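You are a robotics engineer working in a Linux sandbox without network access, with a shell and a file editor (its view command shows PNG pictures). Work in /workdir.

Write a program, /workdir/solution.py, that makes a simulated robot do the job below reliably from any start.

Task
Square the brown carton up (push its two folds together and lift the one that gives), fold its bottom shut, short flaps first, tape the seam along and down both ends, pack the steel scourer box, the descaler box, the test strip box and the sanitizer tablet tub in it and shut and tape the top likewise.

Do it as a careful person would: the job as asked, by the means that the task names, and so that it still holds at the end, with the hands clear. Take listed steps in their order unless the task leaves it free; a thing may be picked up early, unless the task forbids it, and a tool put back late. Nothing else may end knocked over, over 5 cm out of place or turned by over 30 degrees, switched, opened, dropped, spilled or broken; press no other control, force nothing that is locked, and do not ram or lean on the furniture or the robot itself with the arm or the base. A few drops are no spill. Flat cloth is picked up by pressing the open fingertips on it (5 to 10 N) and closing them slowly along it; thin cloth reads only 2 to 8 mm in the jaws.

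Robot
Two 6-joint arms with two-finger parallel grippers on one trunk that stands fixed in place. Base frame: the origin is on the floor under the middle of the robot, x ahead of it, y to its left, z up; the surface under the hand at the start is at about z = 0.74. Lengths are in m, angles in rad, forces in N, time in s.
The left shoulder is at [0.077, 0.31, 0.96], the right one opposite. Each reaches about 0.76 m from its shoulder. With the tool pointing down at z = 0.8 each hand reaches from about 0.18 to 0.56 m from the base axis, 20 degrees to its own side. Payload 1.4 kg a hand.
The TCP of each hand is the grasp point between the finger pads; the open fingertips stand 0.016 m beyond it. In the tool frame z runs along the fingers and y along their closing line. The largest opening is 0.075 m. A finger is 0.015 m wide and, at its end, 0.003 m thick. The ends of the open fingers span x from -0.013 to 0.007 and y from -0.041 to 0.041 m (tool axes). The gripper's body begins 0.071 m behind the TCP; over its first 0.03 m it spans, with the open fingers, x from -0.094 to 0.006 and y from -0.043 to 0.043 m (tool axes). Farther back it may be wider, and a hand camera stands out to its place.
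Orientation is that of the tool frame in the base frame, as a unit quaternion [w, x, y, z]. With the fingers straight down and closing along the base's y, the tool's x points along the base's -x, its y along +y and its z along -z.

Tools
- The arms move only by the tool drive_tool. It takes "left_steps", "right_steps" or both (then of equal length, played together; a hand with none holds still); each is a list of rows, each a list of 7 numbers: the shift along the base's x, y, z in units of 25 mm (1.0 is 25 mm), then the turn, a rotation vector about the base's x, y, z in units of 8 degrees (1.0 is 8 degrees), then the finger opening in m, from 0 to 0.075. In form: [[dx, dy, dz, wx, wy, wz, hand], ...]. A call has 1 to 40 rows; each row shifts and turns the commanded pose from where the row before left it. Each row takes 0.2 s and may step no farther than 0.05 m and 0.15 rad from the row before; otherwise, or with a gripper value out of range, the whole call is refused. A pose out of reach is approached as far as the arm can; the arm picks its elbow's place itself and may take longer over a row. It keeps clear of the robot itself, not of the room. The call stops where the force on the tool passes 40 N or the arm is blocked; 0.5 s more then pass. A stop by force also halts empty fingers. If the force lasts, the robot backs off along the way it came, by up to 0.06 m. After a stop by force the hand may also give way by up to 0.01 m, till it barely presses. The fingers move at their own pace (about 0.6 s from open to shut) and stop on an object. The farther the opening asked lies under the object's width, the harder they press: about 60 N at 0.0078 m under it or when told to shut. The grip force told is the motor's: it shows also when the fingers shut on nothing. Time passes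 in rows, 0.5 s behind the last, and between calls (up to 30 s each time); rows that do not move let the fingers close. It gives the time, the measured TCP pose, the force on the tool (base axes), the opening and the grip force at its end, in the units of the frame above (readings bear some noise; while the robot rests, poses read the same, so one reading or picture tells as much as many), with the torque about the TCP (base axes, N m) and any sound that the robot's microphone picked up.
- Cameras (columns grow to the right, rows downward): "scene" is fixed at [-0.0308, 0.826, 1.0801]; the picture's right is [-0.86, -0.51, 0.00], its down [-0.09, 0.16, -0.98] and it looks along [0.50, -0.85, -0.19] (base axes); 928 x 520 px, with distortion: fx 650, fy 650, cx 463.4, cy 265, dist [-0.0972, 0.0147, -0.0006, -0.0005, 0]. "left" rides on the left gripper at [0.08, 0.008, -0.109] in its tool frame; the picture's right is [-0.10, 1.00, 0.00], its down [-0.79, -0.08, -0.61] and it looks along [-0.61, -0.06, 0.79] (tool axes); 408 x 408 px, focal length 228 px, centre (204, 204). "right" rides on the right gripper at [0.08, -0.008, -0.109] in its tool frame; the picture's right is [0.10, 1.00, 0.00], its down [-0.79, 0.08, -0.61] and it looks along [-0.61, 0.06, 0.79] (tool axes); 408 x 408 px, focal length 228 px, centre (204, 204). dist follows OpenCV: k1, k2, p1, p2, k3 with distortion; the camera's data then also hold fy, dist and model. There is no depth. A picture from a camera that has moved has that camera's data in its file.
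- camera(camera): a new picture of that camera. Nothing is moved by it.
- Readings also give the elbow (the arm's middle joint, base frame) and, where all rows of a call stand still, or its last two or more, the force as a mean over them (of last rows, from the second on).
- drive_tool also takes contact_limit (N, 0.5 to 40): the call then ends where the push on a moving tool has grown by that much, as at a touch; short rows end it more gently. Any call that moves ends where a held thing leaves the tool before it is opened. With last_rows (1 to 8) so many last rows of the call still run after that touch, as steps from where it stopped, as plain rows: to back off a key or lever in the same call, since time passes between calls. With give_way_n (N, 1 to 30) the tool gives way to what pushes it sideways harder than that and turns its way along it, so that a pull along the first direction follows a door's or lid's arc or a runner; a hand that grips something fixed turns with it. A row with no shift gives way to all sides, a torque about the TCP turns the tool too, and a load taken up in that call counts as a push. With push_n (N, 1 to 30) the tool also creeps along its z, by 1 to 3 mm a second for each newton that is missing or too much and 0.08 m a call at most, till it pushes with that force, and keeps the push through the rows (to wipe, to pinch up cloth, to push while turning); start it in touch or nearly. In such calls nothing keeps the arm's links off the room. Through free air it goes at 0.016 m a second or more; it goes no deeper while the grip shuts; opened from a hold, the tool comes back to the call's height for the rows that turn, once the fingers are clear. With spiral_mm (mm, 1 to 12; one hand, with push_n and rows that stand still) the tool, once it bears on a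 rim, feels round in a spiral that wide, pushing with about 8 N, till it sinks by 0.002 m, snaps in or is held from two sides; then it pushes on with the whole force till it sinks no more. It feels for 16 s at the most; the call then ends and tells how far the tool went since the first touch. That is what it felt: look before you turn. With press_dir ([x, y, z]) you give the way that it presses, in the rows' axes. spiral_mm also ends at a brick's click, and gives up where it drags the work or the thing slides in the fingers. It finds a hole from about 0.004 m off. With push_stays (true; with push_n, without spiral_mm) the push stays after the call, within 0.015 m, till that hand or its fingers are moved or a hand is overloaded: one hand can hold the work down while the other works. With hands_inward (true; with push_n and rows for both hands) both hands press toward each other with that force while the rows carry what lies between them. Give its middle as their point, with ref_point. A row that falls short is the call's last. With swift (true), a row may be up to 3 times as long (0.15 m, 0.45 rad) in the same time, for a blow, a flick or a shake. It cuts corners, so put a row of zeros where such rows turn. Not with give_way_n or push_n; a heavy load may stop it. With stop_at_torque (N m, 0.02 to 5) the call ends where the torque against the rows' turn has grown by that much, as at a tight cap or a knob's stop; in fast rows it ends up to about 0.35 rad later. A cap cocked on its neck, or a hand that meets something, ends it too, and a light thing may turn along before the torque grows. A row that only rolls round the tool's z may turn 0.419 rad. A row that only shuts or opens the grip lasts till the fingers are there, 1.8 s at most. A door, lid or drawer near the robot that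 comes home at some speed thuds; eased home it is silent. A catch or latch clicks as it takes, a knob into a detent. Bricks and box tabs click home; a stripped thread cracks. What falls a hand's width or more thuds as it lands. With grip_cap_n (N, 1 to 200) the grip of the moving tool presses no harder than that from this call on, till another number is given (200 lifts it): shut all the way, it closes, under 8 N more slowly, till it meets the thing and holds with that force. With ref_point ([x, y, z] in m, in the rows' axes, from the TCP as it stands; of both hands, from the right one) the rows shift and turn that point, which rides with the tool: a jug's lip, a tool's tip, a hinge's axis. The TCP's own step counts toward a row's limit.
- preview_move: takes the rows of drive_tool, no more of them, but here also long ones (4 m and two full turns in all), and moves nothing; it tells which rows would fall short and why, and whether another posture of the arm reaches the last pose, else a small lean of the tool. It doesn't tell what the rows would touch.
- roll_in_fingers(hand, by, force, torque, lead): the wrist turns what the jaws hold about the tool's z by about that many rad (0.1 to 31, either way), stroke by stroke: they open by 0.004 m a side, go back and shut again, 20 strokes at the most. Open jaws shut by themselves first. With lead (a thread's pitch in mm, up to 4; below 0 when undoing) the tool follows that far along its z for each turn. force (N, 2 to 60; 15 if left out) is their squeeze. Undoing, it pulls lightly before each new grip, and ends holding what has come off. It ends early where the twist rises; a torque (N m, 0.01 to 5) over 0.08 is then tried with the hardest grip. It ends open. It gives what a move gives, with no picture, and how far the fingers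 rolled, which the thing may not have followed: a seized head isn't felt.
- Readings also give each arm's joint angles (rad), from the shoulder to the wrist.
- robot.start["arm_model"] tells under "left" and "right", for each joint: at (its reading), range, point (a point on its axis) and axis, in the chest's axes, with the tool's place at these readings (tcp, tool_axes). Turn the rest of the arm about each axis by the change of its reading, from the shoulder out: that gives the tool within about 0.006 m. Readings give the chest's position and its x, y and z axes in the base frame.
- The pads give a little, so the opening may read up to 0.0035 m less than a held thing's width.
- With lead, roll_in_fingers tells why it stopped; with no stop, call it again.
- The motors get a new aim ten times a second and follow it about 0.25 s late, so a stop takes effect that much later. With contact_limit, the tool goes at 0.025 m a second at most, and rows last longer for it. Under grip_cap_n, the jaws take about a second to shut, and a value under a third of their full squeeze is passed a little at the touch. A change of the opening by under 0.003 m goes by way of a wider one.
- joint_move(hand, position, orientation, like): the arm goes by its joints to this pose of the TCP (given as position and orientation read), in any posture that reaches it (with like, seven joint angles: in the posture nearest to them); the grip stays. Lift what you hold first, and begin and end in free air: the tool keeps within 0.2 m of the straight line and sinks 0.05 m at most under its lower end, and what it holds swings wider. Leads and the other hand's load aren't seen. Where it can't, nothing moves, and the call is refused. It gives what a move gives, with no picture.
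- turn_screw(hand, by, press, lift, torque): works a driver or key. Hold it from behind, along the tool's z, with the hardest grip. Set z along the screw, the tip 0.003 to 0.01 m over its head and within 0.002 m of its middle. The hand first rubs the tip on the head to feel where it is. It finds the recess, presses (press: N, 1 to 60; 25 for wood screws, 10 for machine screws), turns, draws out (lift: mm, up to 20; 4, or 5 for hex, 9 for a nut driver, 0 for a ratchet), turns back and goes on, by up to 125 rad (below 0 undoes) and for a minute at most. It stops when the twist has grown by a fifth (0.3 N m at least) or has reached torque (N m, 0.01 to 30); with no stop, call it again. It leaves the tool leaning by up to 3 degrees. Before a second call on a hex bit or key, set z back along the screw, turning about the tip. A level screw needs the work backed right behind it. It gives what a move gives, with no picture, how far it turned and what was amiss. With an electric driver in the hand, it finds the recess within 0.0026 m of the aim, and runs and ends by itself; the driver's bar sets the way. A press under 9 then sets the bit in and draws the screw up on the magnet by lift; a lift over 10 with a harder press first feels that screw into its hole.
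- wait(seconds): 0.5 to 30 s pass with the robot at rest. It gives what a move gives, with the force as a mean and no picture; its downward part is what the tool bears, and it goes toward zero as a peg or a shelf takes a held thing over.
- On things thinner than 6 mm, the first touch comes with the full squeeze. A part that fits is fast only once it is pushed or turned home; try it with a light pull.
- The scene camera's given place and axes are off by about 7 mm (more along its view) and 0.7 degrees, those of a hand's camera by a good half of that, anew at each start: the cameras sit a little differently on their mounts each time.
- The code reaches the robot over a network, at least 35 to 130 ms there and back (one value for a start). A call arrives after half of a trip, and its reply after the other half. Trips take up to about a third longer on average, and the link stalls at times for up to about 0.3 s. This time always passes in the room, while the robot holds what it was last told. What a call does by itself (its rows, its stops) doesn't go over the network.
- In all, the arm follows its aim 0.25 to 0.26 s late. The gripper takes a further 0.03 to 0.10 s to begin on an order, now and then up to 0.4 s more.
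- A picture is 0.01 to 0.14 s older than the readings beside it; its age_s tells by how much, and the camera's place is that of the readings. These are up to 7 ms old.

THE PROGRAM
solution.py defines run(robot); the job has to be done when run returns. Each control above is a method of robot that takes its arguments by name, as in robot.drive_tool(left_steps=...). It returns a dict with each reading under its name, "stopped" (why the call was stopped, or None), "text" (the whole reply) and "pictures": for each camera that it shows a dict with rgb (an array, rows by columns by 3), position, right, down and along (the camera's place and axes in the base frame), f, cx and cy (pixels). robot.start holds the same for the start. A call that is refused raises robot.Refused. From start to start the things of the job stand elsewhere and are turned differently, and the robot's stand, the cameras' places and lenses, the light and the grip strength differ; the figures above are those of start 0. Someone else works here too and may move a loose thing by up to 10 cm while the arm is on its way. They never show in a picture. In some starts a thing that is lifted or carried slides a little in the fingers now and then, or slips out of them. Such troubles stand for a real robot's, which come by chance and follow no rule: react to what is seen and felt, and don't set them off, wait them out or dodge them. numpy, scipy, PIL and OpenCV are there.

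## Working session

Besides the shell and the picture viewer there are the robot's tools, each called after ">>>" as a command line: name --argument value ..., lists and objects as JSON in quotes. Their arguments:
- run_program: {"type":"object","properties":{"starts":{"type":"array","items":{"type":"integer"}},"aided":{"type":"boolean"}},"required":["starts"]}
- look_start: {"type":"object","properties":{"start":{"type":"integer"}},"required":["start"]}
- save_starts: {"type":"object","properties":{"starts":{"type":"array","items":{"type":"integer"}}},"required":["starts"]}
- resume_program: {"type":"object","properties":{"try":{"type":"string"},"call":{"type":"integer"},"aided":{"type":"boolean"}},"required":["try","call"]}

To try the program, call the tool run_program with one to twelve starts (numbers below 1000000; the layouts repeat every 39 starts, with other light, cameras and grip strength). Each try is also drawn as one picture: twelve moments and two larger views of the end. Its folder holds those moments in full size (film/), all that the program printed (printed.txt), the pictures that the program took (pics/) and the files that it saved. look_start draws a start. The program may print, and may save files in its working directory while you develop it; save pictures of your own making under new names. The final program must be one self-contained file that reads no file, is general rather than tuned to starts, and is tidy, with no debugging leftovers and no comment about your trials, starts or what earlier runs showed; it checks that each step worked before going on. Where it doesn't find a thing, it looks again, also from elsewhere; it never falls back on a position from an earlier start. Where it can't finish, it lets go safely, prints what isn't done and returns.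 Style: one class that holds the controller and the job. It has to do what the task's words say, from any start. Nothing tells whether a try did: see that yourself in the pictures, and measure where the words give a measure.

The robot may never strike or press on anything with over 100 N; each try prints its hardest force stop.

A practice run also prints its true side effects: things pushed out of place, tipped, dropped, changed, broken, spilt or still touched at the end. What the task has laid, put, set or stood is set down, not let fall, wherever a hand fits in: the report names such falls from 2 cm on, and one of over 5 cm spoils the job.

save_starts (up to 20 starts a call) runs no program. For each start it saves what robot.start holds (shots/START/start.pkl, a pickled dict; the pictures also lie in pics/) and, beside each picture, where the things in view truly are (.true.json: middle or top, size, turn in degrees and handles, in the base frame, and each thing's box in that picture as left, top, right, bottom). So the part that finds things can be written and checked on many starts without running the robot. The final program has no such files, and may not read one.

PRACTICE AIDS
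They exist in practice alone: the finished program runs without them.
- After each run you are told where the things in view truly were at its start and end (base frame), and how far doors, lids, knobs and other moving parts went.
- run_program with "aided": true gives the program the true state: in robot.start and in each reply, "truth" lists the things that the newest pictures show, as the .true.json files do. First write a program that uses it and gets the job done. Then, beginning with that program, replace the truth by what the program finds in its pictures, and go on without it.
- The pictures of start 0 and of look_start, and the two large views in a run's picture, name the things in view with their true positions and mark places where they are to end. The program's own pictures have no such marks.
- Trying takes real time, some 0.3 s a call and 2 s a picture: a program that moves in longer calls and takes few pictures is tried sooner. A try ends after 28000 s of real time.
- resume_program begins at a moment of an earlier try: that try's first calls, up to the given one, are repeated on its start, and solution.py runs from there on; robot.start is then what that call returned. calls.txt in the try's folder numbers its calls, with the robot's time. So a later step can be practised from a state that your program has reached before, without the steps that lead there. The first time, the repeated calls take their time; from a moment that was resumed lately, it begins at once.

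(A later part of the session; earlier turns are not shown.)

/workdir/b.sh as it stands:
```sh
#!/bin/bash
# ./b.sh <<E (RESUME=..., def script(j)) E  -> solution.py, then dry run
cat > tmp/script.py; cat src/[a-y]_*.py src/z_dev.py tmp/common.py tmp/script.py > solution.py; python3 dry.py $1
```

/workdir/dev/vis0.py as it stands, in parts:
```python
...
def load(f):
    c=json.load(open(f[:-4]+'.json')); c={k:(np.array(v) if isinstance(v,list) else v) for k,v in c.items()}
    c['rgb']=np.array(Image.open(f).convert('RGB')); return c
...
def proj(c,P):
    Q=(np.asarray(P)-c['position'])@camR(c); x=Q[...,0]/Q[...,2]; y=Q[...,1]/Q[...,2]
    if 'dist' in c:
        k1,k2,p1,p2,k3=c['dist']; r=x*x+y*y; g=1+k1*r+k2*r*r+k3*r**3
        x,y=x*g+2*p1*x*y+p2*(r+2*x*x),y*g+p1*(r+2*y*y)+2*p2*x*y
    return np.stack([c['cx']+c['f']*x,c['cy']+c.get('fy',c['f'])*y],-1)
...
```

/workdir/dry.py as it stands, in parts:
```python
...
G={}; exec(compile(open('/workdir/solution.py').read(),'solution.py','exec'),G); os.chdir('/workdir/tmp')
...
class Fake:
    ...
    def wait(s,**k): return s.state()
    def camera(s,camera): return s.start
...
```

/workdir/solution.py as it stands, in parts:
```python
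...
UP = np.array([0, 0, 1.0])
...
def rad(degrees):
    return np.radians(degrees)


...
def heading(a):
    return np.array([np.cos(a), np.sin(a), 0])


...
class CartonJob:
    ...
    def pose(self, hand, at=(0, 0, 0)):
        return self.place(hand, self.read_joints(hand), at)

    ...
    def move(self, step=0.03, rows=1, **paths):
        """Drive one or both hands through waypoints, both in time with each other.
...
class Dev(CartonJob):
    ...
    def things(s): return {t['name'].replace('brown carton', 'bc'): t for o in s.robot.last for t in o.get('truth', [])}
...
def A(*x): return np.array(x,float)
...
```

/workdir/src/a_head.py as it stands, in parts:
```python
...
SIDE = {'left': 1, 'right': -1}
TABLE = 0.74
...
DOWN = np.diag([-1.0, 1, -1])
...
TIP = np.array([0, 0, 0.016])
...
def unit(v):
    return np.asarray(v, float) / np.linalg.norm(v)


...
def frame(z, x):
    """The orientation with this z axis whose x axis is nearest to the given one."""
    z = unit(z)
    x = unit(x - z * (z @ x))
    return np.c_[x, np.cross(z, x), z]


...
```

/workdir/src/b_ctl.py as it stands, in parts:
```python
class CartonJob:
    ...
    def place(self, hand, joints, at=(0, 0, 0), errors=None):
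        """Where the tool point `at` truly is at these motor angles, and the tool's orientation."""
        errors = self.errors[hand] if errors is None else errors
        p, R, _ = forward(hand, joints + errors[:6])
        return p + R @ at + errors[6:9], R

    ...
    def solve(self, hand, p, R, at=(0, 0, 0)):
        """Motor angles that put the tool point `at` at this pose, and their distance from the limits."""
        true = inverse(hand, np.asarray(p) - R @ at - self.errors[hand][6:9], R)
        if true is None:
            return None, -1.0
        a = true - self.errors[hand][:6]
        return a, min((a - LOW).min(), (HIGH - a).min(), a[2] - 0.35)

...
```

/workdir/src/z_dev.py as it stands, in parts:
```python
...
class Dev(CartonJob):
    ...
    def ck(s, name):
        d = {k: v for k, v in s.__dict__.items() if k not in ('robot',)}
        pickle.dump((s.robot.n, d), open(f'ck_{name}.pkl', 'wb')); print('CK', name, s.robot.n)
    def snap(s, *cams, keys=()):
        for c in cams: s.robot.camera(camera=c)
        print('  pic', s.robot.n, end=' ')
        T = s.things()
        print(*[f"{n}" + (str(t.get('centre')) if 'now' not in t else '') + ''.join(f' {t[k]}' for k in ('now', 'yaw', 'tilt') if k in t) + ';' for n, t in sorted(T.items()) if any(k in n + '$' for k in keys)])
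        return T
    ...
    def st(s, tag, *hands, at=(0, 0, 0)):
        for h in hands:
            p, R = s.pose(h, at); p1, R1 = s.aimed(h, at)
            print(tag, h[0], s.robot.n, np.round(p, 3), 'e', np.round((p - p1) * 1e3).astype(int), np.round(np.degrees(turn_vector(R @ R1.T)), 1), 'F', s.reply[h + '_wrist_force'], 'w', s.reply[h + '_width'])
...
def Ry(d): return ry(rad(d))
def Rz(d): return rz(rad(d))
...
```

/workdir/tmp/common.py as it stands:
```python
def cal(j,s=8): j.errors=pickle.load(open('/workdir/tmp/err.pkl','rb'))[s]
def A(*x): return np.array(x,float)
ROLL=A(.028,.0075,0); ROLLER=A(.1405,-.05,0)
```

>>> resume_program --try "026_start8" --call 17 --aided true

```text
start 8: the program ran to its end; ended at 101 s after 41 calls; force stops 0; side effects: carton right is still touched; picture: runs/027_start8/film.png
truly, at the start (base frame, m): brown carton middle [0.39, -0.165, 0.742], turned -90.0 degrees; steel scourer box middle [0.263, 0.018, 0.762], turned 106.0 degrees; brown carton inside top [0.34, -0.165, 0.828], turned -90.0 degrees; descaler box middle [0.454, 0.034, 0.758], turned -130.0 degrees; test strip box middle [0.321, 0.119, 0.753], turned -21.0 degrees; sanitizer tablet tub middle [0.557, 0.027, 0.762], turned -147.0 degrees; brown carton front bottom flap middle [0.291, -0.165, 0.742], turned to 0.0 degrees (shut 90.0, open 0.0); brown carton left bottom flap middle [0.295, -0.13, 0.749], turned to 0.0 degrees (shut 90.0, open 0.0); brown carton back bottom flap middle [0.291, -0.335, 0.752], turned to 0.0 degrees (shut 90.0, open 0.0); brown carton left wall middle [0.39, -0.13, 0.749], turned to 2.0 degrees (shut 90.0, open 0.0); brown carton back wall middle [0.39, -0.335, 0.752], turned to 178.0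 degrees (shut 90.0, open 0.0); brown carton front top flap middle [0.489, -0.165, 0.742], turned to 0.0 degrees (shut 90.0, open 0.0); brown carton left top flap middle [0.485, -0.13, 0.749], turned to 0.0 degrees (shut 90.0, open 0.0); brown carton back top flap middle [0.489, -0.335, 0.752], turned to 0.0 degrees (shut 90.0, open 0.0); blue tea towel middle [0.382, 0.302, 0.764], its own corners [[0.32, 0.398, 0.742], [0.338, 0.267, 0.741], [0.362, 0.2, 0.742], [0.518, 0.381, 0.742]], 27% lying open; red tape gun middle [0.399, -0.54, 0.769], turned 0.0 degrees
truly, at the end (base frame, m): brown carton middle [0.392, -0.187, 0.742], turned -88.0 degrees; steel scourer box middle [0.263, 0.022, 0.762], turned 105.0 degrees; brown carton inside top [0.343, -0.188, 0.828], turned -88.0 degrees; descaler box middle [0.454, 0.034, 0.758], turned -130.0 degrees; test strip box middle [0.321, 0.119, 0.753], turned -21.0 degrees; sanitizer tablet tub middle [0.557, 0.027, 0.762], turned -147.0 degrees; brown carton back wall middle [0.392, -0.166, 0.914], turned to 83.2 degrees (shut 90.0, open 0.0); brown carton right wall middle [0.396, -0.298, 0.828], turned to 96.8 degrees (shut 90.0, open 0.0); brown carton left wall middle [0.388, -0.055, 0.828], turned to 96.8 degrees (shut 90.0, open 0.0); brown carton back top flap middle [0.49, -0.163, 0.914], turned to 0.0 degrees (shut 90.0, open 0.0); brown carton back bottom flap middle [0.293, -0.169, 0.914], turned to 0.0 degrees (shut 90.0, open 0.0); brown carton right top flap middle [0.491, -0.295, 0.828], turned to -0.0 degrees (shut 90.0, open 0.0); brown carton right bottom flap middle [0.301, -0.301, 0.828], turned to -0.0 degrees (shut 90.0, open 0.0); brown carton left bottom flap middle [0.293, -0.059, 0.828],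 turned to 1.3 degrees (shut 90.0, open 0.0); brown carton left top flap middle [0.483, -0.052, 0.828], turned to -0.0 degrees (shut 90.0, open 0.0); brown carton front top flap middle [0.491, -0.183, 0.742], turned to 0.1 degrees (shut 90.0, open 0.0)
truly, parts that move: brown carton front bottom flap turns from 90 (shut) to 0 (open) degrees: 0 at the start, 0 to 0 on the way, 0 at the end; brown carton left bottom flap turns from 90 (shut) to 0 (open) degrees: 0 at the start, 0 to 1.8 on the way, 1.3 at the end; brown carton back bottom flap turns from 90 (shut) to 0 (open) degrees: 0 at the start, 0 to 0 on the way, 0 at the end; brown carton left wall turns from 90 (shut) to 0 (open) degrees: 2 at the start, 2 to 135.1 on the way, 96.8 at the end; brown carton back wall turns from 90 (shut) to 0 (open) degrees: 178 at the start, 45 to 178 on the way, 83.2 at the end; brown carton front top flap turns from 90 (shut) to 0 (open) degrees: 0 at the start, 0 to 0.1 on the way, 0.1 at the end; brown carton left top flap turns from 90 (shut) to 0 (open) degrees: 0 at the start, 0 to 0 on the way, -0 at the end; brown carton back top flap turns from 90 (shut) to 0 (open) degrees: 0 at the start, 0 to 0 on the way, 0 at the end
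0.0003896378605710016
contact r 26 [ 0.392 -0.447  0.75 ] e [ 2 -7 -2] [-0.7 -0.4 -0.4] F [4.1, -5.3, -0.2] w 0.0749
  pic 29 bc back wall 174.0;
 r 29 [ 0.393 -0.44   0.762] e [ 3  3 -3] [ 0.7 -0.3 -0.1] F [0.0, -15.3, -2.2] w 0.0749
  pic 31 bc back wall 108.5;
 r 31 [ 0.392 -0.334  0.903] e [ 1 -1 -1] [0.2 0.1 0.1] F [1.7, -4.9, 2.3] w 0.0749
  pic 33 bc back wall 89.4;
 r 33 [ 0.391 -0.353  0.912] e [ 0  1 -2] [ 0.5  0.5 -0.2] F [5.0, -3.9, 4.9] w 0.0749
CK ninety 34
  pic 36 bc back wall 49.4;
 r 36 [ 0.389 -0.248  0.873] e [-2  3 -1] [1.1 0.3 0. ] F [-0.5, 0.6, 5.0] w 0.0744
  pic 38 bc back wall 112.3;
 r 38 [ 0.39  -0.423  0.898] e [0 9 0] [ 1.8  0.6 -0.4] F [-3.3, 0.8, 1.8] w 0.0749
  pic 40 bc back wall 113.6;
  pic 44 bc back wall 45.0;
 r 44 [ 0.389 -0.228  0.84 ] e [-2 -9 -1] [-0.9  0.7  0.2] F [-0.4, -0.1, 6.0] w 0.0749
  pic 46 bc back wall 101.3;
 r 46 [ 0.389 -0.383  0.907] e [-2  6 -4] [0.6 1.2 0.4] F [-3.5, 1.3, -1.5] w 0.0749
  pic 48 bc back wall 101.3;
  pic 52 bc back wall 45.0;
 r 52 [ 0.388 -0.206  0.842] e [ -4 -40  35] [-5.2  0.5 -1. ] F [0.8, -11.8, 28.2] w 0.0744
  pic 54 bc back wall 90.7;
 r 54 [ 0.39  -0.348  0.906] e [-2  5 -4] [ 1.  1. -0.] F [-3.7, 1.6, -1.1] w 0.0749
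  pic 56 bc back wall 90.7;
```

```bash
cd /workdir
./b.sh <<'E'
RESUME=('027_start8','ninety')
def script(j):
    u=heading(rad(-90)); OT=A(.005,-.0375,.016); t=rad(90.6)
    B=j.pose('right',OT)[0]-.17*(np.cos(t)*u+np.sin(t)*UP)
    def fold(th,Fr=5,Ft=2):
        t=rad(th); r=np.cos(t)*u+np.sin(t)*UP; tan=-np.sin(t)*u+np.cos(t)*UP
        return dict(p=B+.17*r,F=Ft*tan-Fr*r,at=OT)
    def ang():
        j.robot.camera(camera='right'); T=j.things(); return round(180-T['bc back wall']['now'],1)
    th=90
    for top,hold in ((110,.5),(110,5),(110,20),(125,.5),(125,5),(125,20)):
        j.move(right=[fold(t) for t in np.linspace(th,top,5)],step=.015); j.robot.wait(seconds=hold); a=ang()
        for th in range(top-15,30,-10):
            j.move(right=[fold(th+5,2,.5),fold(th,2,.5)],step=.015)
            if th<a-35:
                b=ang()
                if b>th+3: break
        j.robot.wait(seconds=5); c=ang()
        print(top,hold,'at',a,'rest',b,c,j.reply['t']); th=c
        j.move(right=fold(th,3,0),step=.005)
E
```

```text
dry ok 51 calls 110 s {'left': (np.float64(1.0), 34, array([-29.,  12., 117.,  16., -12., -39.])), 'right': (np.float64(0.22), 40, array([-22.,  32.,  79.,  75.,  16., -23.]))}
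```

>>> resume_program --try "027_start8" --call 34 --aided true

```text
start 8: the program ran to its end; ended at 241 s after 86 calls; force stops 0; side effects: none; picture: runs/028_start8/film.png
truly, at the start (base frame, m): brown carton middle [0.39, -0.165, 0.742], turned -90.0 degrees; steel scourer box middle [0.263, 0.018, 0.762], turned 106.0 degrees; brown carton inside top [0.34, -0.165, 0.828], turned -90.0 degrees; descaler box middle [0.454, 0.034, 0.758], turned -130.0 degrees; test strip box middle [0.321, 0.119, 0.753], turned -21.0 degrees; sanitizer tablet tub middle [0.557, 0.027, 0.762], turned -147.0 degrees; brown carton front bottom flap middle [0.291, -0.165, 0.742], turned to 0.0 degrees (shut 90.0, open 0.0); brown carton left bottom flap middle [0.295, -0.13, 0.749], turned to 0.0 degrees (shut 90.0, open 0.0); brown carton back bottom flap middle [0.291, -0.335, 0.752], turned to 0.0 degrees (shut 90.0, open 0.0); brown carton left wall middle [0.39, -0.13, 0.749], turned to 2.0 degrees (shut 90.0, open 0.0); brown carton back wall middle [0.39, -0.335, 0.752], turned to 178.0 degrees (shut 90.0, open 0.0); brown carton front top flap middle [0.489, -0.165, 0.742], turned to 0.0 degrees (shut 90.0, open 0.0); brown carton left top flap middle [0.485, -0.13, 0.749], turned to 0.0 degrees (shut 90.0, open 0.0); brown carton back top flap middle [0.489, -0.335, 0.752], turned to 0.0 degrees (shut 90.0, open 0.0); blue tea towel middle [0.382, 0.302, 0.764], its own corners [[0.32, 0.398, 0.742], [0.338, 0.267, 0.741], [0.362, 0.2, 0.742], [0.518, 0.381, 0.742]], 27% lying open; red tape gun middle [0.399, -0.54, 0.769], turned 0.0 degrees
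truly, at the end (base frame, m): brown carton middle [0.391, -0.196, 0.742], turned -91.0 degrees; steel scourer box middle [0.263, 0.018, 0.762], turned 106.0 degrees; brown carton inside top [0.342, -0.195, 0.828], turned -91.0 degrees; descaler box middle [0.454, 0.034, 0.758], turned -130.0 degrees; test strip box middle [0.321, 0.119, 0.753], turned -21.0 degrees; sanitizer tablet tub middle [0.557, 0.027, 0.762], turned -147.0 degrees; brown carton right wall middle [0.389, -0.376, 0.804], turned to 46.0 degrees (shut 90.0, open 0.0); brown carton back wall middle [0.39, -0.314, 0.868], turned to 134.0 degrees (shut 90.0, open 0.0); brown carton right top flap middle [0.484, -0.377, 0.803], turned to -0.0 degrees (shut 90.0, open 0.0); brown carton right bottom flap middle [0.295, -0.375, 0.803], turned to -0.0 degrees (shut 90.0, open 0.0); brown carton back top flap middle [0.489, -0.315, 0.868], turned to 0.0 degrees (shut 90.0, open 0.0); brown carton back bottom flap middle [0.291, -0.313, 0.868], turned to 0.0 degrees (shut 90.0, open 0.0); red tape gun middle [0.408, -0.591, 0.769], turned 35.0 degrees; brown carton left wall middle [0.392, -0.134, 0.806], turned to 46.0 degrees (shut 90.0, open 0.0); brown carton left bottom flap middle [0.297, -0.133, 0.806], turned to 0.0 degrees (shut 90.0, open 0.0); brown carton left top flap middle [0.487, -0.135, 0.806], turned to 0.0 degrees (shut 90.0, open 0.0)
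truly, parts that move: brown carton front bottom flap turns from 90 (shut) to 0 (open) degrees: 0 at the start, 0 to 0 on the way, 0 at the end; brown carton left bottom flap turns from 90 (shut) to 0 (open) degrees: 0 at the start, 0 to 0 on the way, 0 at the end; brown carton back bottom flap turns from 90 (shut) to 0 (open) degrees: 0 at the start, 0 to 0 on the way, 0 at the end; brown carton left wall turns from 90 (shut) to 0 (open) degrees: 2 at the start, 2 to 111.7 on the way, 46 at the end; brown carton back wall turns from 90 (shut) to 0 (open) degrees: 178 at the start, 68.3 to 178 on the way, 134 at the end; brown carton front top flap turns from 90 (shut) to 0 (open) degrees: 0 at the start, 0 to 0 on the way, 0 at the end; brown carton left top flap turns from 90 (shut) to 0 (open) degrees: 0 at the start, 0 to 0 on the way, 0 at the end; brown carton back top flap turns from 90 (shut) to 0 (open) degrees: 0 at the start, 0 to 0 on the way, 0 at the end
110 0.5 at 111.7 rest 35.1 34.7 65.5
110 5 at 46.5 rest 35.1 45.5 92.6
110 20 at 47.9 rest 35.1 44.9 135.2
125 0.5 at 44.9 rest 35.1 44.9 160.3
125 5 at 45.5 rest 35.1 45.5 189.4
125 20 at 46.0 rest 35.1 46.0 233.4
```

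```bash
cd /workdir; ./b.sh <<'E'
RESUME=('027_start8','ninety')
def script(j):
    u=heading(rad(-90)); OT=A(.005,-.0375,.016); t=rad(90.6)
    B=j.pose('right',OT)[0]-.17*(np.cos(t)*u+np.sin(t)*UP)
    def fold(th,Fr=5,Ft=2,out=0):
        t=rad(th); r=np.cos(t)*u+np.sin(t)*UP; tan=-np.sin(t)*u+np.cos(t)*UP
        return dict(p=B+(.17+out)*r,F=Ft*tan-Fr*r,at=OT)
    def ang():
        j.robot.camera(camera='right'); T=j.things(); return round(180-T['bc back wall']['now'],1),T['bc back wall']['centre']
    th=90
    for top,hold in ((91,.5),(105,.5),(105,10),(118,.5),(130,.5)):
        j.move(right=[fold(t) for t in np.linspace(th,top,5)],step=.015); j.robot.wait(seconds=hold); a=ang()
        j.move(right=[fold(top,0,1),fold(top-3,0,0,.03)],step=.008); b=ang()
        j.robot.wait(seconds=8); c,cc=ang()
        print(top,hold,'at',a,'rest',b,c,j.reply['t']); th=c
        t=rad(th); B=np.array(cc)+.122*u-.17*(np.cos(t)*u+np.sin(t)*UP)+[0,0,0]
        j.move(right=[fold(t,0,0,.03) for t in np.linspace(top,th-4,5)]+[fold(th-4,0,0,-.002)],step=.02); j.move(right=fold(th,3,1),step=.005)
E
```

```text
dry ok 20 calls 41 s {'left': (np.float64(1.0), 34, array([-29.,  12., 117.,  16., -12., -39.])), 'right': (np.float64(0.15), 39, array([-13.,  25.,  77.,  79.,  17., -13.]))}
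```

>>> resume_program --try "027_start8" --call 34 --aided true

```text
start 8: the program ran to its end; ended at 167 s after 45 calls; force stops 0; side effects: carton right is still touched; picture: runs/029_start8/film.png
truly, at the start (base frame, m): brown carton middle [0.39, -0.165, 0.742], turned -90.0 degrees; steel scourer box middle [0.263, 0.018, 0.762], turned 106.0 degrees; brown carton inside top [0.34, -0.165, 0.828], turned -90.0 degrees; descaler box middle [0.454, 0.034, 0.758], turned -130.0 degrees; test strip box middle [0.321, 0.119, 0.753], turned -21.0 degrees; sanitizer tablet tub middle [0.557, 0.027, 0.762], turned -147.0 degrees; brown carton front bottom flap middle [0.291, -0.165, 0.742], turned to 0.0 degrees (shut 90.0, open 0.0); brown carton left bottom flap middle [0.295, -0.13, 0.749], turned to 0.0 degrees (shut 90.0, open 0.0); brown carton back bottom flap middle [0.291, -0.335, 0.752], turned to 0.0 degrees (shut 90.0, open 0.0); brown carton left wall middle [0.39, -0.13, 0.749], turned to 2.0 degrees (shut 90.0, open 0.0); brown carton back wall middle [0.39, -0.335, 0.752], turned to 178.0 degrees (shut 90.0, open 0.0); brown carton front top flap middle [0.489, -0.165, 0.742], turned to 0.0 degrees (shut 90.0, open 0.0); brown carton left top flap middle [0.485, -0.13, 0.749], turned to 0.0 degrees (shut 90.0, open 0.0); brown carton back top flap middle [0.489, -0.335, 0.752], turned to 0.0 degrees (shut 90.0, open 0.0); blue tea towel middle [0.382, 0.302, 0.764], its own corners [[0.32, 0.398, 0.742], [0.338, 0.267, 0.741], [0.362, 0.2, 0.742], [0.518, 0.381, 0.742]], 27% lying open; red tape gun middle [0.399, -0.54, 0.769], turned 0.0 degrees
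truly, at the end (base frame, m): brown carton middle [0.381, -0.026, 0.742], turned -83.0 degrees; steel scourer box middle [0.243, 0.13, 0.762], turned 95.0 degrees; brown carton inside top [0.331, -0.031, 0.828], turned -83.0 degrees; descaler box middle [0.46, 0.13, 0.758], turned -174.0 degrees; test strip box middle [0.322, 0.129, 0.753], turned -30.0 degrees; sanitizer tablet tub middle [0.557, 0.027, 0.762], turned -147.0 degrees; brown carton right wall middle [0.402, -0.211, 0.797], turned to 40.4 degrees (shut 90.0, open 0.0); brown carton back wall middle [0.396, -0.154, 0.856], turned to 139.6 degrees (shut 90.0, open 0.0); brown carton left wall middle [0.374, 0.03, 0.8], turned to 40.4 degrees (shut 90.0, open 0.0); brown carton right bottom flap middle [0.308, -0.221, 0.797], turned to -0.0 degrees (shut 90.0, open 0.0); brown carton back bottom flap middle [0.297, -0.166, 0.856], turned to 0.0 degrees (shut 90.0, open 0.0); brown carton right top flap middle [0.496, -0.199, 0.797], turned to -0.0 degrees (shut 90.0, open 0.0); brown carton left top flap middle [0.468, 0.041, 0.8], turned to 1.2 degrees (shut 90.0, open 0.0); brown carton back top flap middle [0.494, -0.143, 0.856], turned to 0.1 degrees (shut 90.0, open 0.0); brown carton left bottom flap middle [0.28, 0.019, 0.8], turned to 1.0 degrees (shut 90.0, open 0.0); brown carton front top flap middle [0.479, -0.014, 0.742], turned to 0.2 degrees (shut 90.0, open 0.0)
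truly, parts that move: brown carton front bottom flap turns from 90 (shut) to 0 (open) degrees: 0 at the start, 0 to 0 on the way, 0 at the end; brown carton left bottom flap turns from 90 (shut) to 0 (open) degrees: 0 at the start, 0 to 1 on the way, 1 at the end; brown carton back bottom flap turns from 90 (shut) to 0 (open) degrees: 0 at the start, 0 to 0 on the way, 0 at the end; brown carton left wall turns from 90 (shut) to 0 (open) degrees: 2 at the start, 2 to 95.6 on the way, 40.4 at the end; brown carton back wall turns from 90 (shut) to 0 (open) degrees: 178 at the start, 84.4 to 178 on the way, 139.6 at the end; brown carton front top flap turns from 90 (shut) to 0 (open) degrees: 0 at the start, 0 to 0.2 on the way, 0.2 at the end; brown carton left top flap turns from 90 (shut) to 0 (open) degrees: 0 at the start, 0 to 1.2 on the way, 1.2 at the end; brown carton back top flap turns from 90 (shut) to 0 (open) degrees: 0 at the start, 0 to 0.1 on the way, 0.1 at the end
91 0.5 at (92.0, [0.39, -0.229, 0.915]) rest (35.2, [0.392, -0.305, 0.844]) 35.2 56.6
105 0.5 at (86.8, [0.389, -0.125, 0.915]) rest (76.6, [0.388, -0.125, 0.934]) 75.9 79.0
105 10 at (33.7, [0.393, -0.234, 0.84]) rest (33.7, [0.393, -0.234, 0.84]) 33.7 107.9
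118 0.5 at (81.9, [0.384, -0.062, 0.914]) rest (78.4, [0.384, -0.055, 0.926]) 78.4 130.8
130 0.5 at (95.5, [0.378, -0.015, 0.915]) rest (47.8, [0.395, -0.145, 0.871]) 38.7 151.7
```

```bash
cd /workdir; ./b.sh <<'E'
RESUME=('027_start8','ninety')
def script(j):
    u=heading(rad(-90)); OT=A(.005,-.0375,.016); t=rad(90.6)
    B=j.pose('right',OT)[0]-.17*(np.cos(t)*u+np.sin(t)*UP)
    def fold(th,Fr=5,Ft=2,out=0):
        t=rad(th); r=np.cos(t)*u+np.sin(t)*UP; tan=-np.sin(t)*u+np.cos(t)*UP
        return dict(p=B+(.17+out)*r,F=Ft*tan-Fr*r,at=OT)
    def ang():
        j.robot.camera(camera='right'); T=j.things(); return round(180-T['bc back wall']['now'],1),T['bc back wall']['centre']
    j.move(right=[fold(t,7) for t in np.linspace(90,131,5)],step=.015); print(ang())
    for k in range(2): j.robot.wait(seconds=10); print(ang(),j.reply['right_wrist_force'])
    j.move(right=[fold(t,2,.5) for t in np.linspace(125,95,4)],step=.015); print(ang())
    j.move(right=fold(90,0,0,.03),step=.008); print(ang())
    j.robot.wait(seconds=20); print(ang())
    j.ck('squared')
E
```

```text
dry ok 3 calls 8 s {'left': (np.float64(1.0), 34, array([-29.,  12., 117.,  16., -12., -39.])), 'right': (np.float64(0.16), 44, array([-12.,  25.,  78.,  79.,  17., -12.]))}
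```

>>> resume_program --try "027_start8" --call 34 --aided true

```text
start 8: the program ran to its end; ended at 102 s after 12 calls; force stops 0; side effects: none; picture: runs/030_start8/film.png
truly, at the start (base frame, m): brown carton middle [0.39, -0.165, 0.742], turned -90.0 degrees; steel scourer box middle [0.263, 0.018, 0.762], turned 106.0 degrees; brown carton inside top [0.34, -0.165, 0.828], turned -90.0 degrees; descaler box middle [0.454, 0.034, 0.758], turned -130.0 degrees; test strip box middle [0.321, 0.119, 0.753], turned -21.0 degrees; sanitizer tablet tub middle [0.557, 0.027, 0.762], turned -147.0 degrees; brown carton front bottom flap middle [0.291, -0.165, 0.742], turned to 0.0 degrees (shut 90.0, open 0.0); brown carton left bottom flap middle [0.295, -0.13, 0.749], turned to 0.0 degrees (shut 90.0, open 0.0); brown carton back bottom flap middle [0.291, -0.335, 0.752], turned to 0.0 degrees (shut 90.0, open 0.0); brown carton left wall middle [0.39, -0.13, 0.749], turned to 2.0 degrees (shut 90.0, open 0.0); brown carton back wall middle [0.39, -0.335, 0.752], turned to 178.0 degrees (shut 90.0, open 0.0); brown carton front top flap middle [0.489, -0.165, 0.742], turned to 0.0 degrees (shut 90.0, open 0.0); brown carton left top flap middle [0.485, -0.13, 0.749], turned to 0.0 degrees (shut 90.0, open 0.0); brown carton back top flap middle [0.489, -0.335, 0.752], turned to 0.0 degrees (shut 90.0, open 0.0); blue tea towel middle [0.382, 0.302, 0.764], its own corners [[0.32, 0.398, 0.742], [0.338, 0.267, 0.741], [0.362, 0.2, 0.742], [0.518, 0.381, 0.742]], 27% lying open; red tape gun middle [0.399, -0.54, 0.769], turned 0.0 degrees
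truly, at the end (base frame, m): brown carton middle [0.39, -0.249, 0.742], turned -90.0 degrees; steel scourer box middle [0.263, 0.018, 0.762], turned 106.0 degrees; descaler box middle [0.454, 0.034, 0.758], turned -130.0 degrees; test strip box middle [0.321, 0.119, 0.753], turned -21.0 degrees; sanitizer tablet tub middle [0.557, 0.027, 0.762], turned -147.0 degrees; brown carton back wall middle [0.39, -0.238, 0.915], turned to 86.6 degrees (shut 90.0, open 0.0); brown carton back top flap middle [0.489, -0.238, 0.915], turned to 0.0 degrees (shut 90.0, open 0.0); brown carton back bottom flap middle [0.291, -0.239, 0.915], turned to 0.0 degrees (shut 90.0, open 0.0); brown carton right wall middle [0.391, -0.365, 0.829], turned to 93.4 degrees (shut 90.0, open 0.0); brown carton right top flap middle [0.486, -0.365, 0.828], turned to 0.0 degrees (shut 90.0, open 0.0); brown carton right bottom flap middle [0.296, -0.366, 0.828], turned to 0.0 degrees (shut 90.0, open 0.0); brown carton left wall middle [0.389, -0.122, 0.828], turned to 93.4 degrees (shut 90.0, open 0.0); brown carton left bottom flap middle [0.294, -0.122, 0.828], turned to -0.0 degrees (shut 90.0, open 0.0); brown carton left top flap middle [0.484, -0.121, 0.828], turned to -0.0 degrees (shut 90.0, open 0.0); brown carton front bottom flap middle [0.291, -0.249, 0.742], turned to 0.0 degrees (shut 90.0, open 0.0); blue tea towel middle [0.382, 0.302, 0.764], its own corners [[0.32, 0.398, 0.742], [0.338, 0.267, 0.741], [0.362, 0.2, 0.742], [0.518, 0.381, 0.742]], 27% lying open
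truly, parts that move: brown carton front bottom flap turns from 90 (shut) to 0 (open) degrees: 0 at the start, 0 to 0 on the way, 0 at the end; brown carton left bottom flap turns from 90 (shut) to 0 (open) degrees: 0 at the start, 0 to 0 on the way, -0 at the end; brown carton back bottom flap turns from 90 (shut) to 0 (open) degrees: 0 at the start, 0 to 0 on the way, 0 at the end; brown carton left wall turns from 90 (shut) to 0 (open) degrees: 2 at the start, 2 to 135 on the way, 93.4 at the end; brown carton back wall turns from 90 (shut) to 0 (open) degrees: 178 at the start, 45 to 178 on the way, 86.6 at the end; brown carton front top flap turns from 90 (shut) to 0 (open) degrees: 0 at the start, 0 to 0 on the way, 0 at the end; brown carton left top flap turns from 90 (shut) to 0 (open) degrees: 0 at the start, 0 to 0 on the way, -0 at the end; brown carton back top flap turns from 90 (shut) to 0 (open) degrees: 0 at the start, 0 to 0 on the way, 0 at the end
(135.0, [0.389, -0.126, 0.866])
(135.0, [0.389, -0.126, 0.865]) [-0.2, 1.7, 4.7]
(135.0, [0.389, -0.126, 0.865]) [-0.2, 1.7, 4.7]
(100.9, [0.39, -0.216, 0.912])
(93.5, [0.39, -0.238, 0.915])
(93.4, [0.39, -0.238, 0.915])
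CK squared 46
```

```bash
cd /workdir
cat tmp/s2.py; python3 - <<'E'
import sys,glob; sys.path.insert(0,'dev')
from vis0 import *
fs=sorted(glob.glob('runs/017_start8/pics/*right.png'))[1:]
g=np.array([.399,-.54,.769]); sc=[]
for f in fs:
    c=load(f); P=g+np.array([[-.15,-.02,0],[.15,-.05,0],[.03,.06,0],[.03,-.05,0]]); uv=proj(c,P)
    ok=((uv>0)&(uv<408)).all(1).sum(); sc.append((ok,-np.linalg.norm(c['position']-g),f))
sc.sort(reverse=True); print(sc[:3])
ims=[cv2.imread(f) for f in [s[2] for s in sc[:2]]+sorted(glob.glob('runs/018_start8/pics/*right.png'))[1:5:3]]
cv2.imwrite('tmp/a.png',cv2.resize(np.vstack([np.hstack(ims[:2]),np.hstack(ims[2:4])]),None,fx=1.4,fy=1.4,interpolation=cv2.INTER_CUBIC))
E
```

```text
import sys; sys.path.insert(0,'/workdir/tmp')
from s1 import *
import s1
s1.keys=lambda top: [(-.133,top-.05,68),(-.12,top+.013,65),(0,top+.013,55),(.12,top+.013,45),(.133,top-.065,42),(.133,top-.065,65)]
for flip in (0,1):
    print('flip',flip)
    for x in (.35,.4,.45,.5,.55):
        row=[]
        for y in (-.35,-.25,-.15,-.05,.1):
            best=max((min(ev([x,y],phi,beta,flip,t,-.06) for t in(.936,.853)),phi,beta) for phi in range(75,250,15) for beta in(-15,0,15,30,45,60))
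            row.append('%4d (%3d,%3d)'%(np.degrees(best[0]),*best[1:]))
        print(x,*row)
ev([.42,-.2],120,20,1,.936,-.06,True);ev([.42,-.2],120,20,1,.853,-.06,True)
[(np.int64(4), np.float64(-0.3830495007175966), 'runs/017_start8/pics/095_right.png'), (np.int64(4), np.float64(-0.39233242282533826), 'runs/017_start8/pics/079_right.png'), (np.int64(4), np.float64(-0.40808790719647653), 'runs/017_start8/pics/068_right.png')]
```

View /workdir/tmp/a.png

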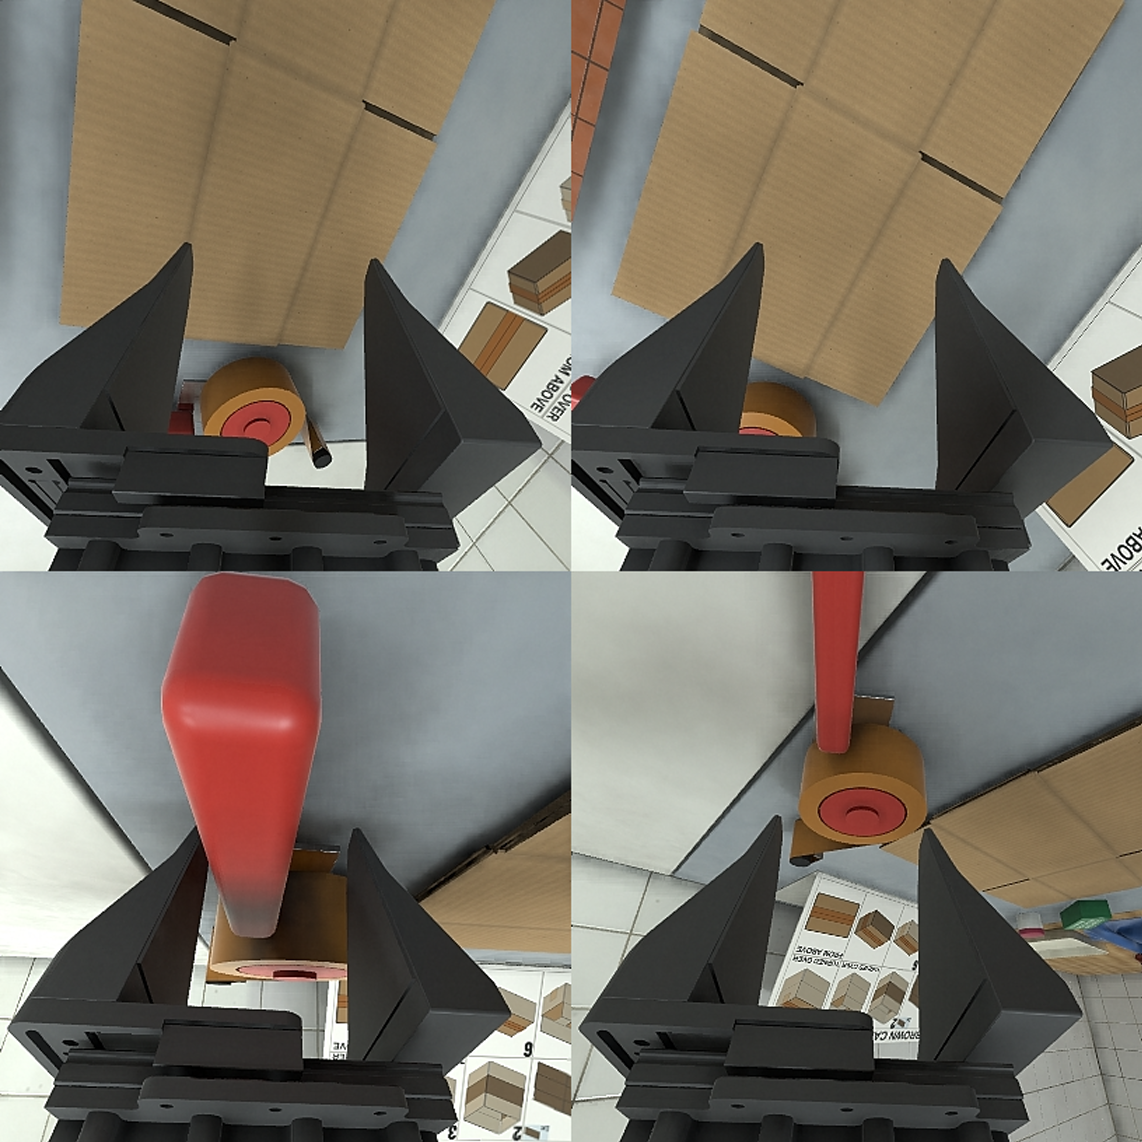

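```bash
cd /workdir; cat tmp/s1.py | head -40; cat >> tmp/common.py <<'E'
def aimcam(j,h,target,eye,spins=range(-180,180,10)):
    """tool pose with camera at eye looking at target (target 17 deg off the tool axis)"""
    best=None; d=unit(np.array(target)-eye)
    for s in spins:
        R=frame(d,A(0.01,0.02,-1))@Rz(s)@Ry(15); a,m=j.solve(h,eye,R,A(.08,0,-.109))
        if a is None: continue
        tip=j.place(h,a,TIP)[0]
        sc=min(m,.3)-.1*abs(a[5])-10*max(0,.81-tip[2])
        if m>.02 and (best is None or sc>best[0]): best=sc,a
    return best[1]
def turn90(j,c,yaw,h0,c2,yaw2,h1,grip=0.,beta=35,F=8,w=.06):
    u=heading(yaw); v=heading(yaw+np.pi/2)
    def hands(c,yaw,h,al,gap,f):
        u=heading(yaw); v=heading(yaw+np.pi/2); e=np.sin(rad(al))*v-np.cos(rad(al))*UP; z=np.cos(rad(beta))*u+np.sin(rad(beta))*e
        p=A(c[0],c[1],TABLE+h); RR=frame(-.62*u+.35*v-.7*UP,-v)
        return dict(p=p-(.1235+gap)*u,R=frame(z,e),at=A(.005,0,.016),w=w,F=f*u),dict(p=p+(.1235+gap)*u,R=RR,at=A(.005,0,.016),w=0,F=-f*u)
    def go(*ws,step=.02):
        ok=j.move(left=[x[0] for x in ws],right=[x[1] for x in ws],step=step); j.st('','left','right',at=A(.005,0,.016)); return ok
    go(hands(c,yaw,h0+.1,50,.04,0),step=.03); go(hands(c,yaw,h0,50,.02,0)); go(hands(c,yaw,h0,50,0,0),hands(c,yaw,h0,50,0,F),step=.008)
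    cm=(np.array(c)+c2)/2
    go(hands(c,yaw,h0+.03,50,0,F),hands(c,yaw,.165,35,0,F),hands(cm,(yaw+yaw2)/2,.185,5,0,F),hands(c2,yaw2,.18,-25,0,F),hands(c2,yaw2,h1+.02,-40,0,F))
    j.snap('left','scene',keys=['bc$'])
    go(hands(c2,yaw2,h1,-40,0,F),step=.008); go(hands(c2,yaw2,h1,-40,0,0),hands(c2,yaw2,h1,-40,.025,0),step=.01); go(hands(c2,yaw2,h1+.06,-10,.06,0))
E
./b.sh <<'E'
RESUME=('030_start8','squared')
def script(j):
    g=A(.408,-.59,.769); G=Rz(36); n=g+G@A(.125,-.04,0)
    j.move(right=dict(p=[.37,-.45,.98]))
    for eye in (n+A(-.06,0,.2),n+A(-.1,-.1,.18)):
        j.move(right=dict(q=aimcam(j,'right',n,eye))); j.snap('right')
    j.move(right=dict(p=[.37,-.45,.98],R=Ry(-20)@DOWN))
    turn90(j,A(.39,-.244),rad(-90),.0885,A(.40,-.23),rad(-75),.142)
    j.snap('left','right','scene',keys=['bc$','flap','wall'])
    j.ck('up')
E
```

```text
import sys; sys.path.insert(0,'/workdir/dev')
from kin import *
UP=np.array([0,0,1.])
def gunR(d,psi):
    c,s=np.cos(np.radians(psi)),np.sin(np.radians(psi)); return np.c_[-c*d-s*UP,-s*d+c*UP,np.cross(UP,d)]
def keys(top): return [(-.133,top-.05,85),(-.133,top+.0,85),(-.11,top+.013,70),(0,top+.013,55),(.12,top+.013,45),(.133,top-.065,35),(.133,top-.065,65)]
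def ev(c,phi,beta,flip,top,gx=-.075,show=False):
    d=np.array([np.cos(np.radians(phi)),np.sin(np.radians(phi)),0]); G=Ry(-beta)@DOWN@Rz(180*flip); m=9
    for s,z,psi in keys(top):
        Rg=gunR(d,psi); p=np.r_[c,z]+s*d+Rg@[gx-.1405,-.017+.05,0]; R=Rg@G
        a=ik('right',p,R); m=min(m,margin('right',p,R))
        if a is not None:
            _,_,(S,E,P,W)=fk('right',a,True); m=min(m,(np.linalg.norm(W-base('right'))-.2)*5)
            if show: print(np.round(np.degrees(a)),p,W,p+R@[.08,0,-.109])
    return m
if __name__=='__main__':
  for c in ([.40,-.2],[.45,-.1],[.4,-.3]):
    for flip in (0,1):
        print(c,'flip',flip,'phi',list(range(60,301,15)))
        for beta in (-20,0,15,30,45,60):
            print('%3d'%beta,' '.join('%3d/%-3d'%tuple(max(-9,np.degrees(ev(c,phi,beta,flip,t))) for t in(.936,.853)) for phi in range(60,301,15)).replace(' -9/-9 ','   .   '))
DRY FAIL Failed('the right arm cannot reach [ 0.37 -0.45  0.98]') [(519, 'script'), (303, 'move'), (328, 'along')]
    j.move(right=dict(p=[.37,-.45,.98]))
```

```bash
cd /workdir; cat >> tmp/common.py <<'E'
def park(j,*hs): j.move(**{h:dict(q=rad([25*SIDE[h],0,78,72,0,0])) for h in hs})
E
sed -i 's/j.move(right=dict(p=\[.37,-.45,.98\]))/park(j,"right")/; s/j.move(right=dict(p=\[.37,-.45,.98\],R=Ry(-20)@DOWN))/park(j,"right")/' tmp/script.py; cp tmp/script.py tmp/x.py; ./b.sh < tmp/x.py
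```

```text
DRY FAIL Failed('the right arm cannot reach [ 0.447 -0.407  0.942]') [(524, 'script'), (515, 'turn90'), (510, 'go')]
    turn90(j,A(.39,-.244),rad(-90),.0885,A(.40,-.23),rad(-75),.142)
```

```bash
cd /workdir; sed -i 's/RR=frame(-.62\*u+.35\*v-.7\*UP,-v)/RR=frame(-.55*u+.65*v-.52*UP,-v-UP)/' tmp/common.py; ./b.sh < tmp/x.py
```

```text
dry ok 12 calls 38 s {'left': (np.float64(0.59), 54, array([-52.,  36., 131., -54.,  -8.,  59.])), 'right': (np.float64(0.28), 52, array([-25.,   0.,  78.,  72.,   0.,   0.]))}
```

>>> resume_program --try "030_start8" --call 46 --aided true

```text
start 8: the program ran to its end; ended at 141 s after 19 calls; force stops 0; side effects: none; picture: runs/031_start8/film.png
truly, at the start (base frame, m): brown carton middle [0.39, -0.165, 0.742], turned -90.0 degrees; steel scourer box middle [0.263, 0.018, 0.762], turned 106.0 degrees; brown carton inside top [0.34, -0.165, 0.828], turned -90.0 degrees; descaler box middle [0.454, 0.034, 0.758], turned -130.0 degrees; test strip box middle [0.321, 0.119, 0.753], turned -21.0 degrees; sanitizer tablet tub middle [0.557, 0.027, 0.762], turned -147.0 degrees; brown carton front bottom flap middle [0.291, -0.165, 0.742], turned to 0.0 degrees (shut 90.0, open 0.0); brown carton left bottom flap middle [0.295, -0.13, 0.749], turned to 0.0 degrees (shut 90.0, open 0.0); brown carton back bottom flap middle [0.291, -0.335, 0.752], turned to 0.0 degrees (shut 90.0, open 0.0); brown carton left wall middle [0.39, -0.13, 0.749], turned to 2.0 degrees (shut 90.0, open 0.0); brown carton back wall middle [0.39, -0.335, 0.752], turned to 178.0 degrees (shut 90.0, open 0.0); brown carton front top flap middle [0.489, -0.165, 0.742], turned to 0.0 degrees (shut 90.0, open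 0.0); brown carton left top flap middle [0.485, -0.13, 0.749], turned to 0.0 degrees (shut 90.0, open 0.0); brown carton back top flap middle [0.489, -0.335, 0.752], turned to 0.0 degrees (shut 90.0, open 0.0); blue tea towel middle [0.382, 0.302, 0.764], its own corners [[0.32, 0.398, 0.742], [0.338, 0.267, 0.741], [0.362, 0.2, 0.742], [0.518, 0.381, 0.742]], 27% lying open; red tape gun middle [0.399, -0.54, 0.769], turned 0.0 degrees
truly, at the end (base frame, m): brown carton middle [0.312, -0.258, 0.881], turned -73.0 degrees; steel scourer box middle [0.263, 0.018, 0.762], turned 106.0 degrees; brown carton inside top [0.395, -0.232, 0.931], turned -73.0 degrees; test strip box middle [0.321, 0.119, 0.753], turned -21.0 degrees; sanitizer tablet tub middle [0.557, 0.027, 0.762], turned -147.0 degrees; brown carton right bottom flap middle [0.433, -0.353, 0.976], turned to 0.0 degrees (shut 90.0, open 0.0); brown carton left bottom flap middle [0.36, -0.12, 0.976], turned to -0.0 degrees (shut 90.0, open 0.0); brown carton right wall middle [0.433, -0.353, 0.881], turned to 86.7 degrees (shut 90.0, open 0.0); brown carton left wall middle [0.36, -0.12, 0.881], turned to 86.7 degrees (shut 90.0, open 0.0); brown carton right top flap middle [0.433, -0.353, 0.787], turned to 0.0 degrees (shut 90.0, open 0.0); brown carton left top flap middle [0.36, -0.12, 0.787], turned to -0.0 degrees (shut 90.0, open 0.0); brown carton back bottom flap middle [0.481, -0.215, 0.98], turned to 0.0 degrees (shut 90.0, open 0.0); brown carton front bottom flap middle [0.312, -0.258, 0.98], turned to 0.0 degrees (shut 90.0, open 0.0); brown carton back wall middle [0.481, -0.215, 0.881], turned to 93.3 degrees (shut 90.0, open 0.0); red tape gun middle [0.378, -0.575, 0.769], turned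 40.0 degrees; brown carton back top flap middle [0.48, -0.215, 0.783], turned to 0.7 degrees (shut 90.0, open 0.0)
truly, parts that move: brown carton front bottom flap turns from 90 (shut) to 0 (open) degrees: 0 at the start, 0 to 0 on the way, 0 at the end; brown carton left bottom flap turns from 90 (shut) to 0 (open) degrees: 0 at the start, 0 to 0 on the way, -0 at the end; brown carton back bottom flap turns from 90 (shut) to 0 (open) degrees: 0 at the start, 0 to 0 on the way, 0 at the end; brown carton left wall turns from 90 (shut) to 0 (open) degrees: 2 at the start, 2 to 135 on the way, 86.7 at the end; brown carton back wall turns from 90 (shut) to 0 (open) degrees: 178 at the start, 45 to 178 on the way, 93.3 at the end; brown carton front top flap turns from 90 (shut) to 0 (open) degrees: 0 at the start, 0 to 0.1 on the way, 0.1 at the end; brown carton left top flap turns from 90 (shut) to 0 (open) degrees: 0 at the start, 0 to 0 on the way, -0 at the end; brown carton back top flap turns from 90 (shut) to 0 (open) degrees: 0 at the start, 0 to 0.7 on the way, 0.7 at the end
  pic 49 
  pic 52 
 l 54 [ 0.389 -0.079  0.928] e [-1  2 -1] [-0.   1.   0.5] F [0.2, 1.1, 2.7] w 0.06
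 r 54 [ 0.39  -0.407  0.928] e [ 0  0 -1] [ 0.1  0.9 -0.3] F [0.1, 1.4, 0.5] w 0.0
 l 55 [ 0.39  -0.095  0.826] e [ 0  5 -3] [0.7 0.9 0.5] F [-2.5, 1.8, 1.9] w 0.06
 r 55 [ 0.389 -0.386  0.829] e [-1  2  0] [ 0.2  0.6 -0.1] F [-0.4, -1.5, 2.1] w 0.0
 l 56 [ 0.392 -0.118  0.833] e [2 2 4] [-0.6 -0.2  0.4] F [-0.9, 11.5, 2.6] w 0.06
 r 56 [ 0.389 -0.368  0.827] e [-1 -1 -2] [-0.2  0.2 -0.2] F [1.0, -9.6, -1.1] w 0.0
 l 57 [ 0.363 -0.111  0.897] e [-5  0 -5] [ 0.3  0.3 -0.6] F [-6.3, 9.4, 0.6] w 0.06
 r 57 [ 0.43  -0.352  0.897] e [-2 -3 -5] [-0.7  1.   0. ] F [1.3, -7.9, 0.0] w 0.0
  pic 59 bc[0.312, -0.259, 0.899] -74.0 90;
 l 60 [ 0.363 -0.112  0.885] e [-5 -1  3] [ 0.1  0.5 -0.4] F [-2.0, 6.9, 2.2] w 0.06
 r 60 [ 0.432 -0.352  0.881] e [ 0 -3 -1] [-0.8 -0.   0.1] F [2.3, -7.3, 2.0] w 0.0
 l 61 [ 0.359 -0.087  0.878] e [-2  0 -4] [ 0.2  0.4 -0. ] F [2.5, -3.0, -2.0] w 0.06
 r 61 [ 0.438 -0.372  0.881] e [-1  1 -1] [0.  0.  0.1] F [-3.1, 4.2, 0.8] w 0.0
 l 62 [ 0.353 -0.055  0.944] e [ 1 -3  2] [-0.8  0.3  0.1] F [3.4, -1.6, 0.3] w 0.06
 r 62 [ 0.449 -0.407  0.942] e [2 0 0] [-0.2 -0.2  0.1] F [-3.4, 4.3, -1.6] w 0.0
  pic 65 bc[0.312, -0.258, 0.881] -73.0 90; bc back bottom flap 0.0; bc back top flap 0.7; bc back wall 93.3; bc front bottom flap 0.0; bc left bottom flap -0.0; bc left top flap -0.0; bc left wall 86.7; bc right bottom flap 0.0; bc right top flap 0.0; bc right wall 86.7;
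CK up 65
```

```bash
cd /workdir
ls runs/031_start8/pics/*.png; python3 - <<'E'
import cv2,glob,numpy as np
fs=sorted(glob.glob('/workdir/runs/031_start8/pics/*right.png'))
ims=[cv2.resize(cv2.imread(f)[20:260,90:330],None,fx=2.6,fy=2.6,interpolation=cv2.INTER_CUBIC) for f in fs[-3:-1]]
cv2.imwrite('/workdir/tmp/a.png',np.hstack(ims))
E
```

```text
runs/031_start8/pics/064_right.png
runs/031_start8/pics/068_right.png
runs/031_start8/pics/072_right.png
runs/031_start8/pics/080_left.png
runs/031_start8/pics/081_scene.png
runs/031_start8/pics/085_left.png
runs/031_start8/pics/086_right.png
runs/031_start8/pics/087_scene.png
```

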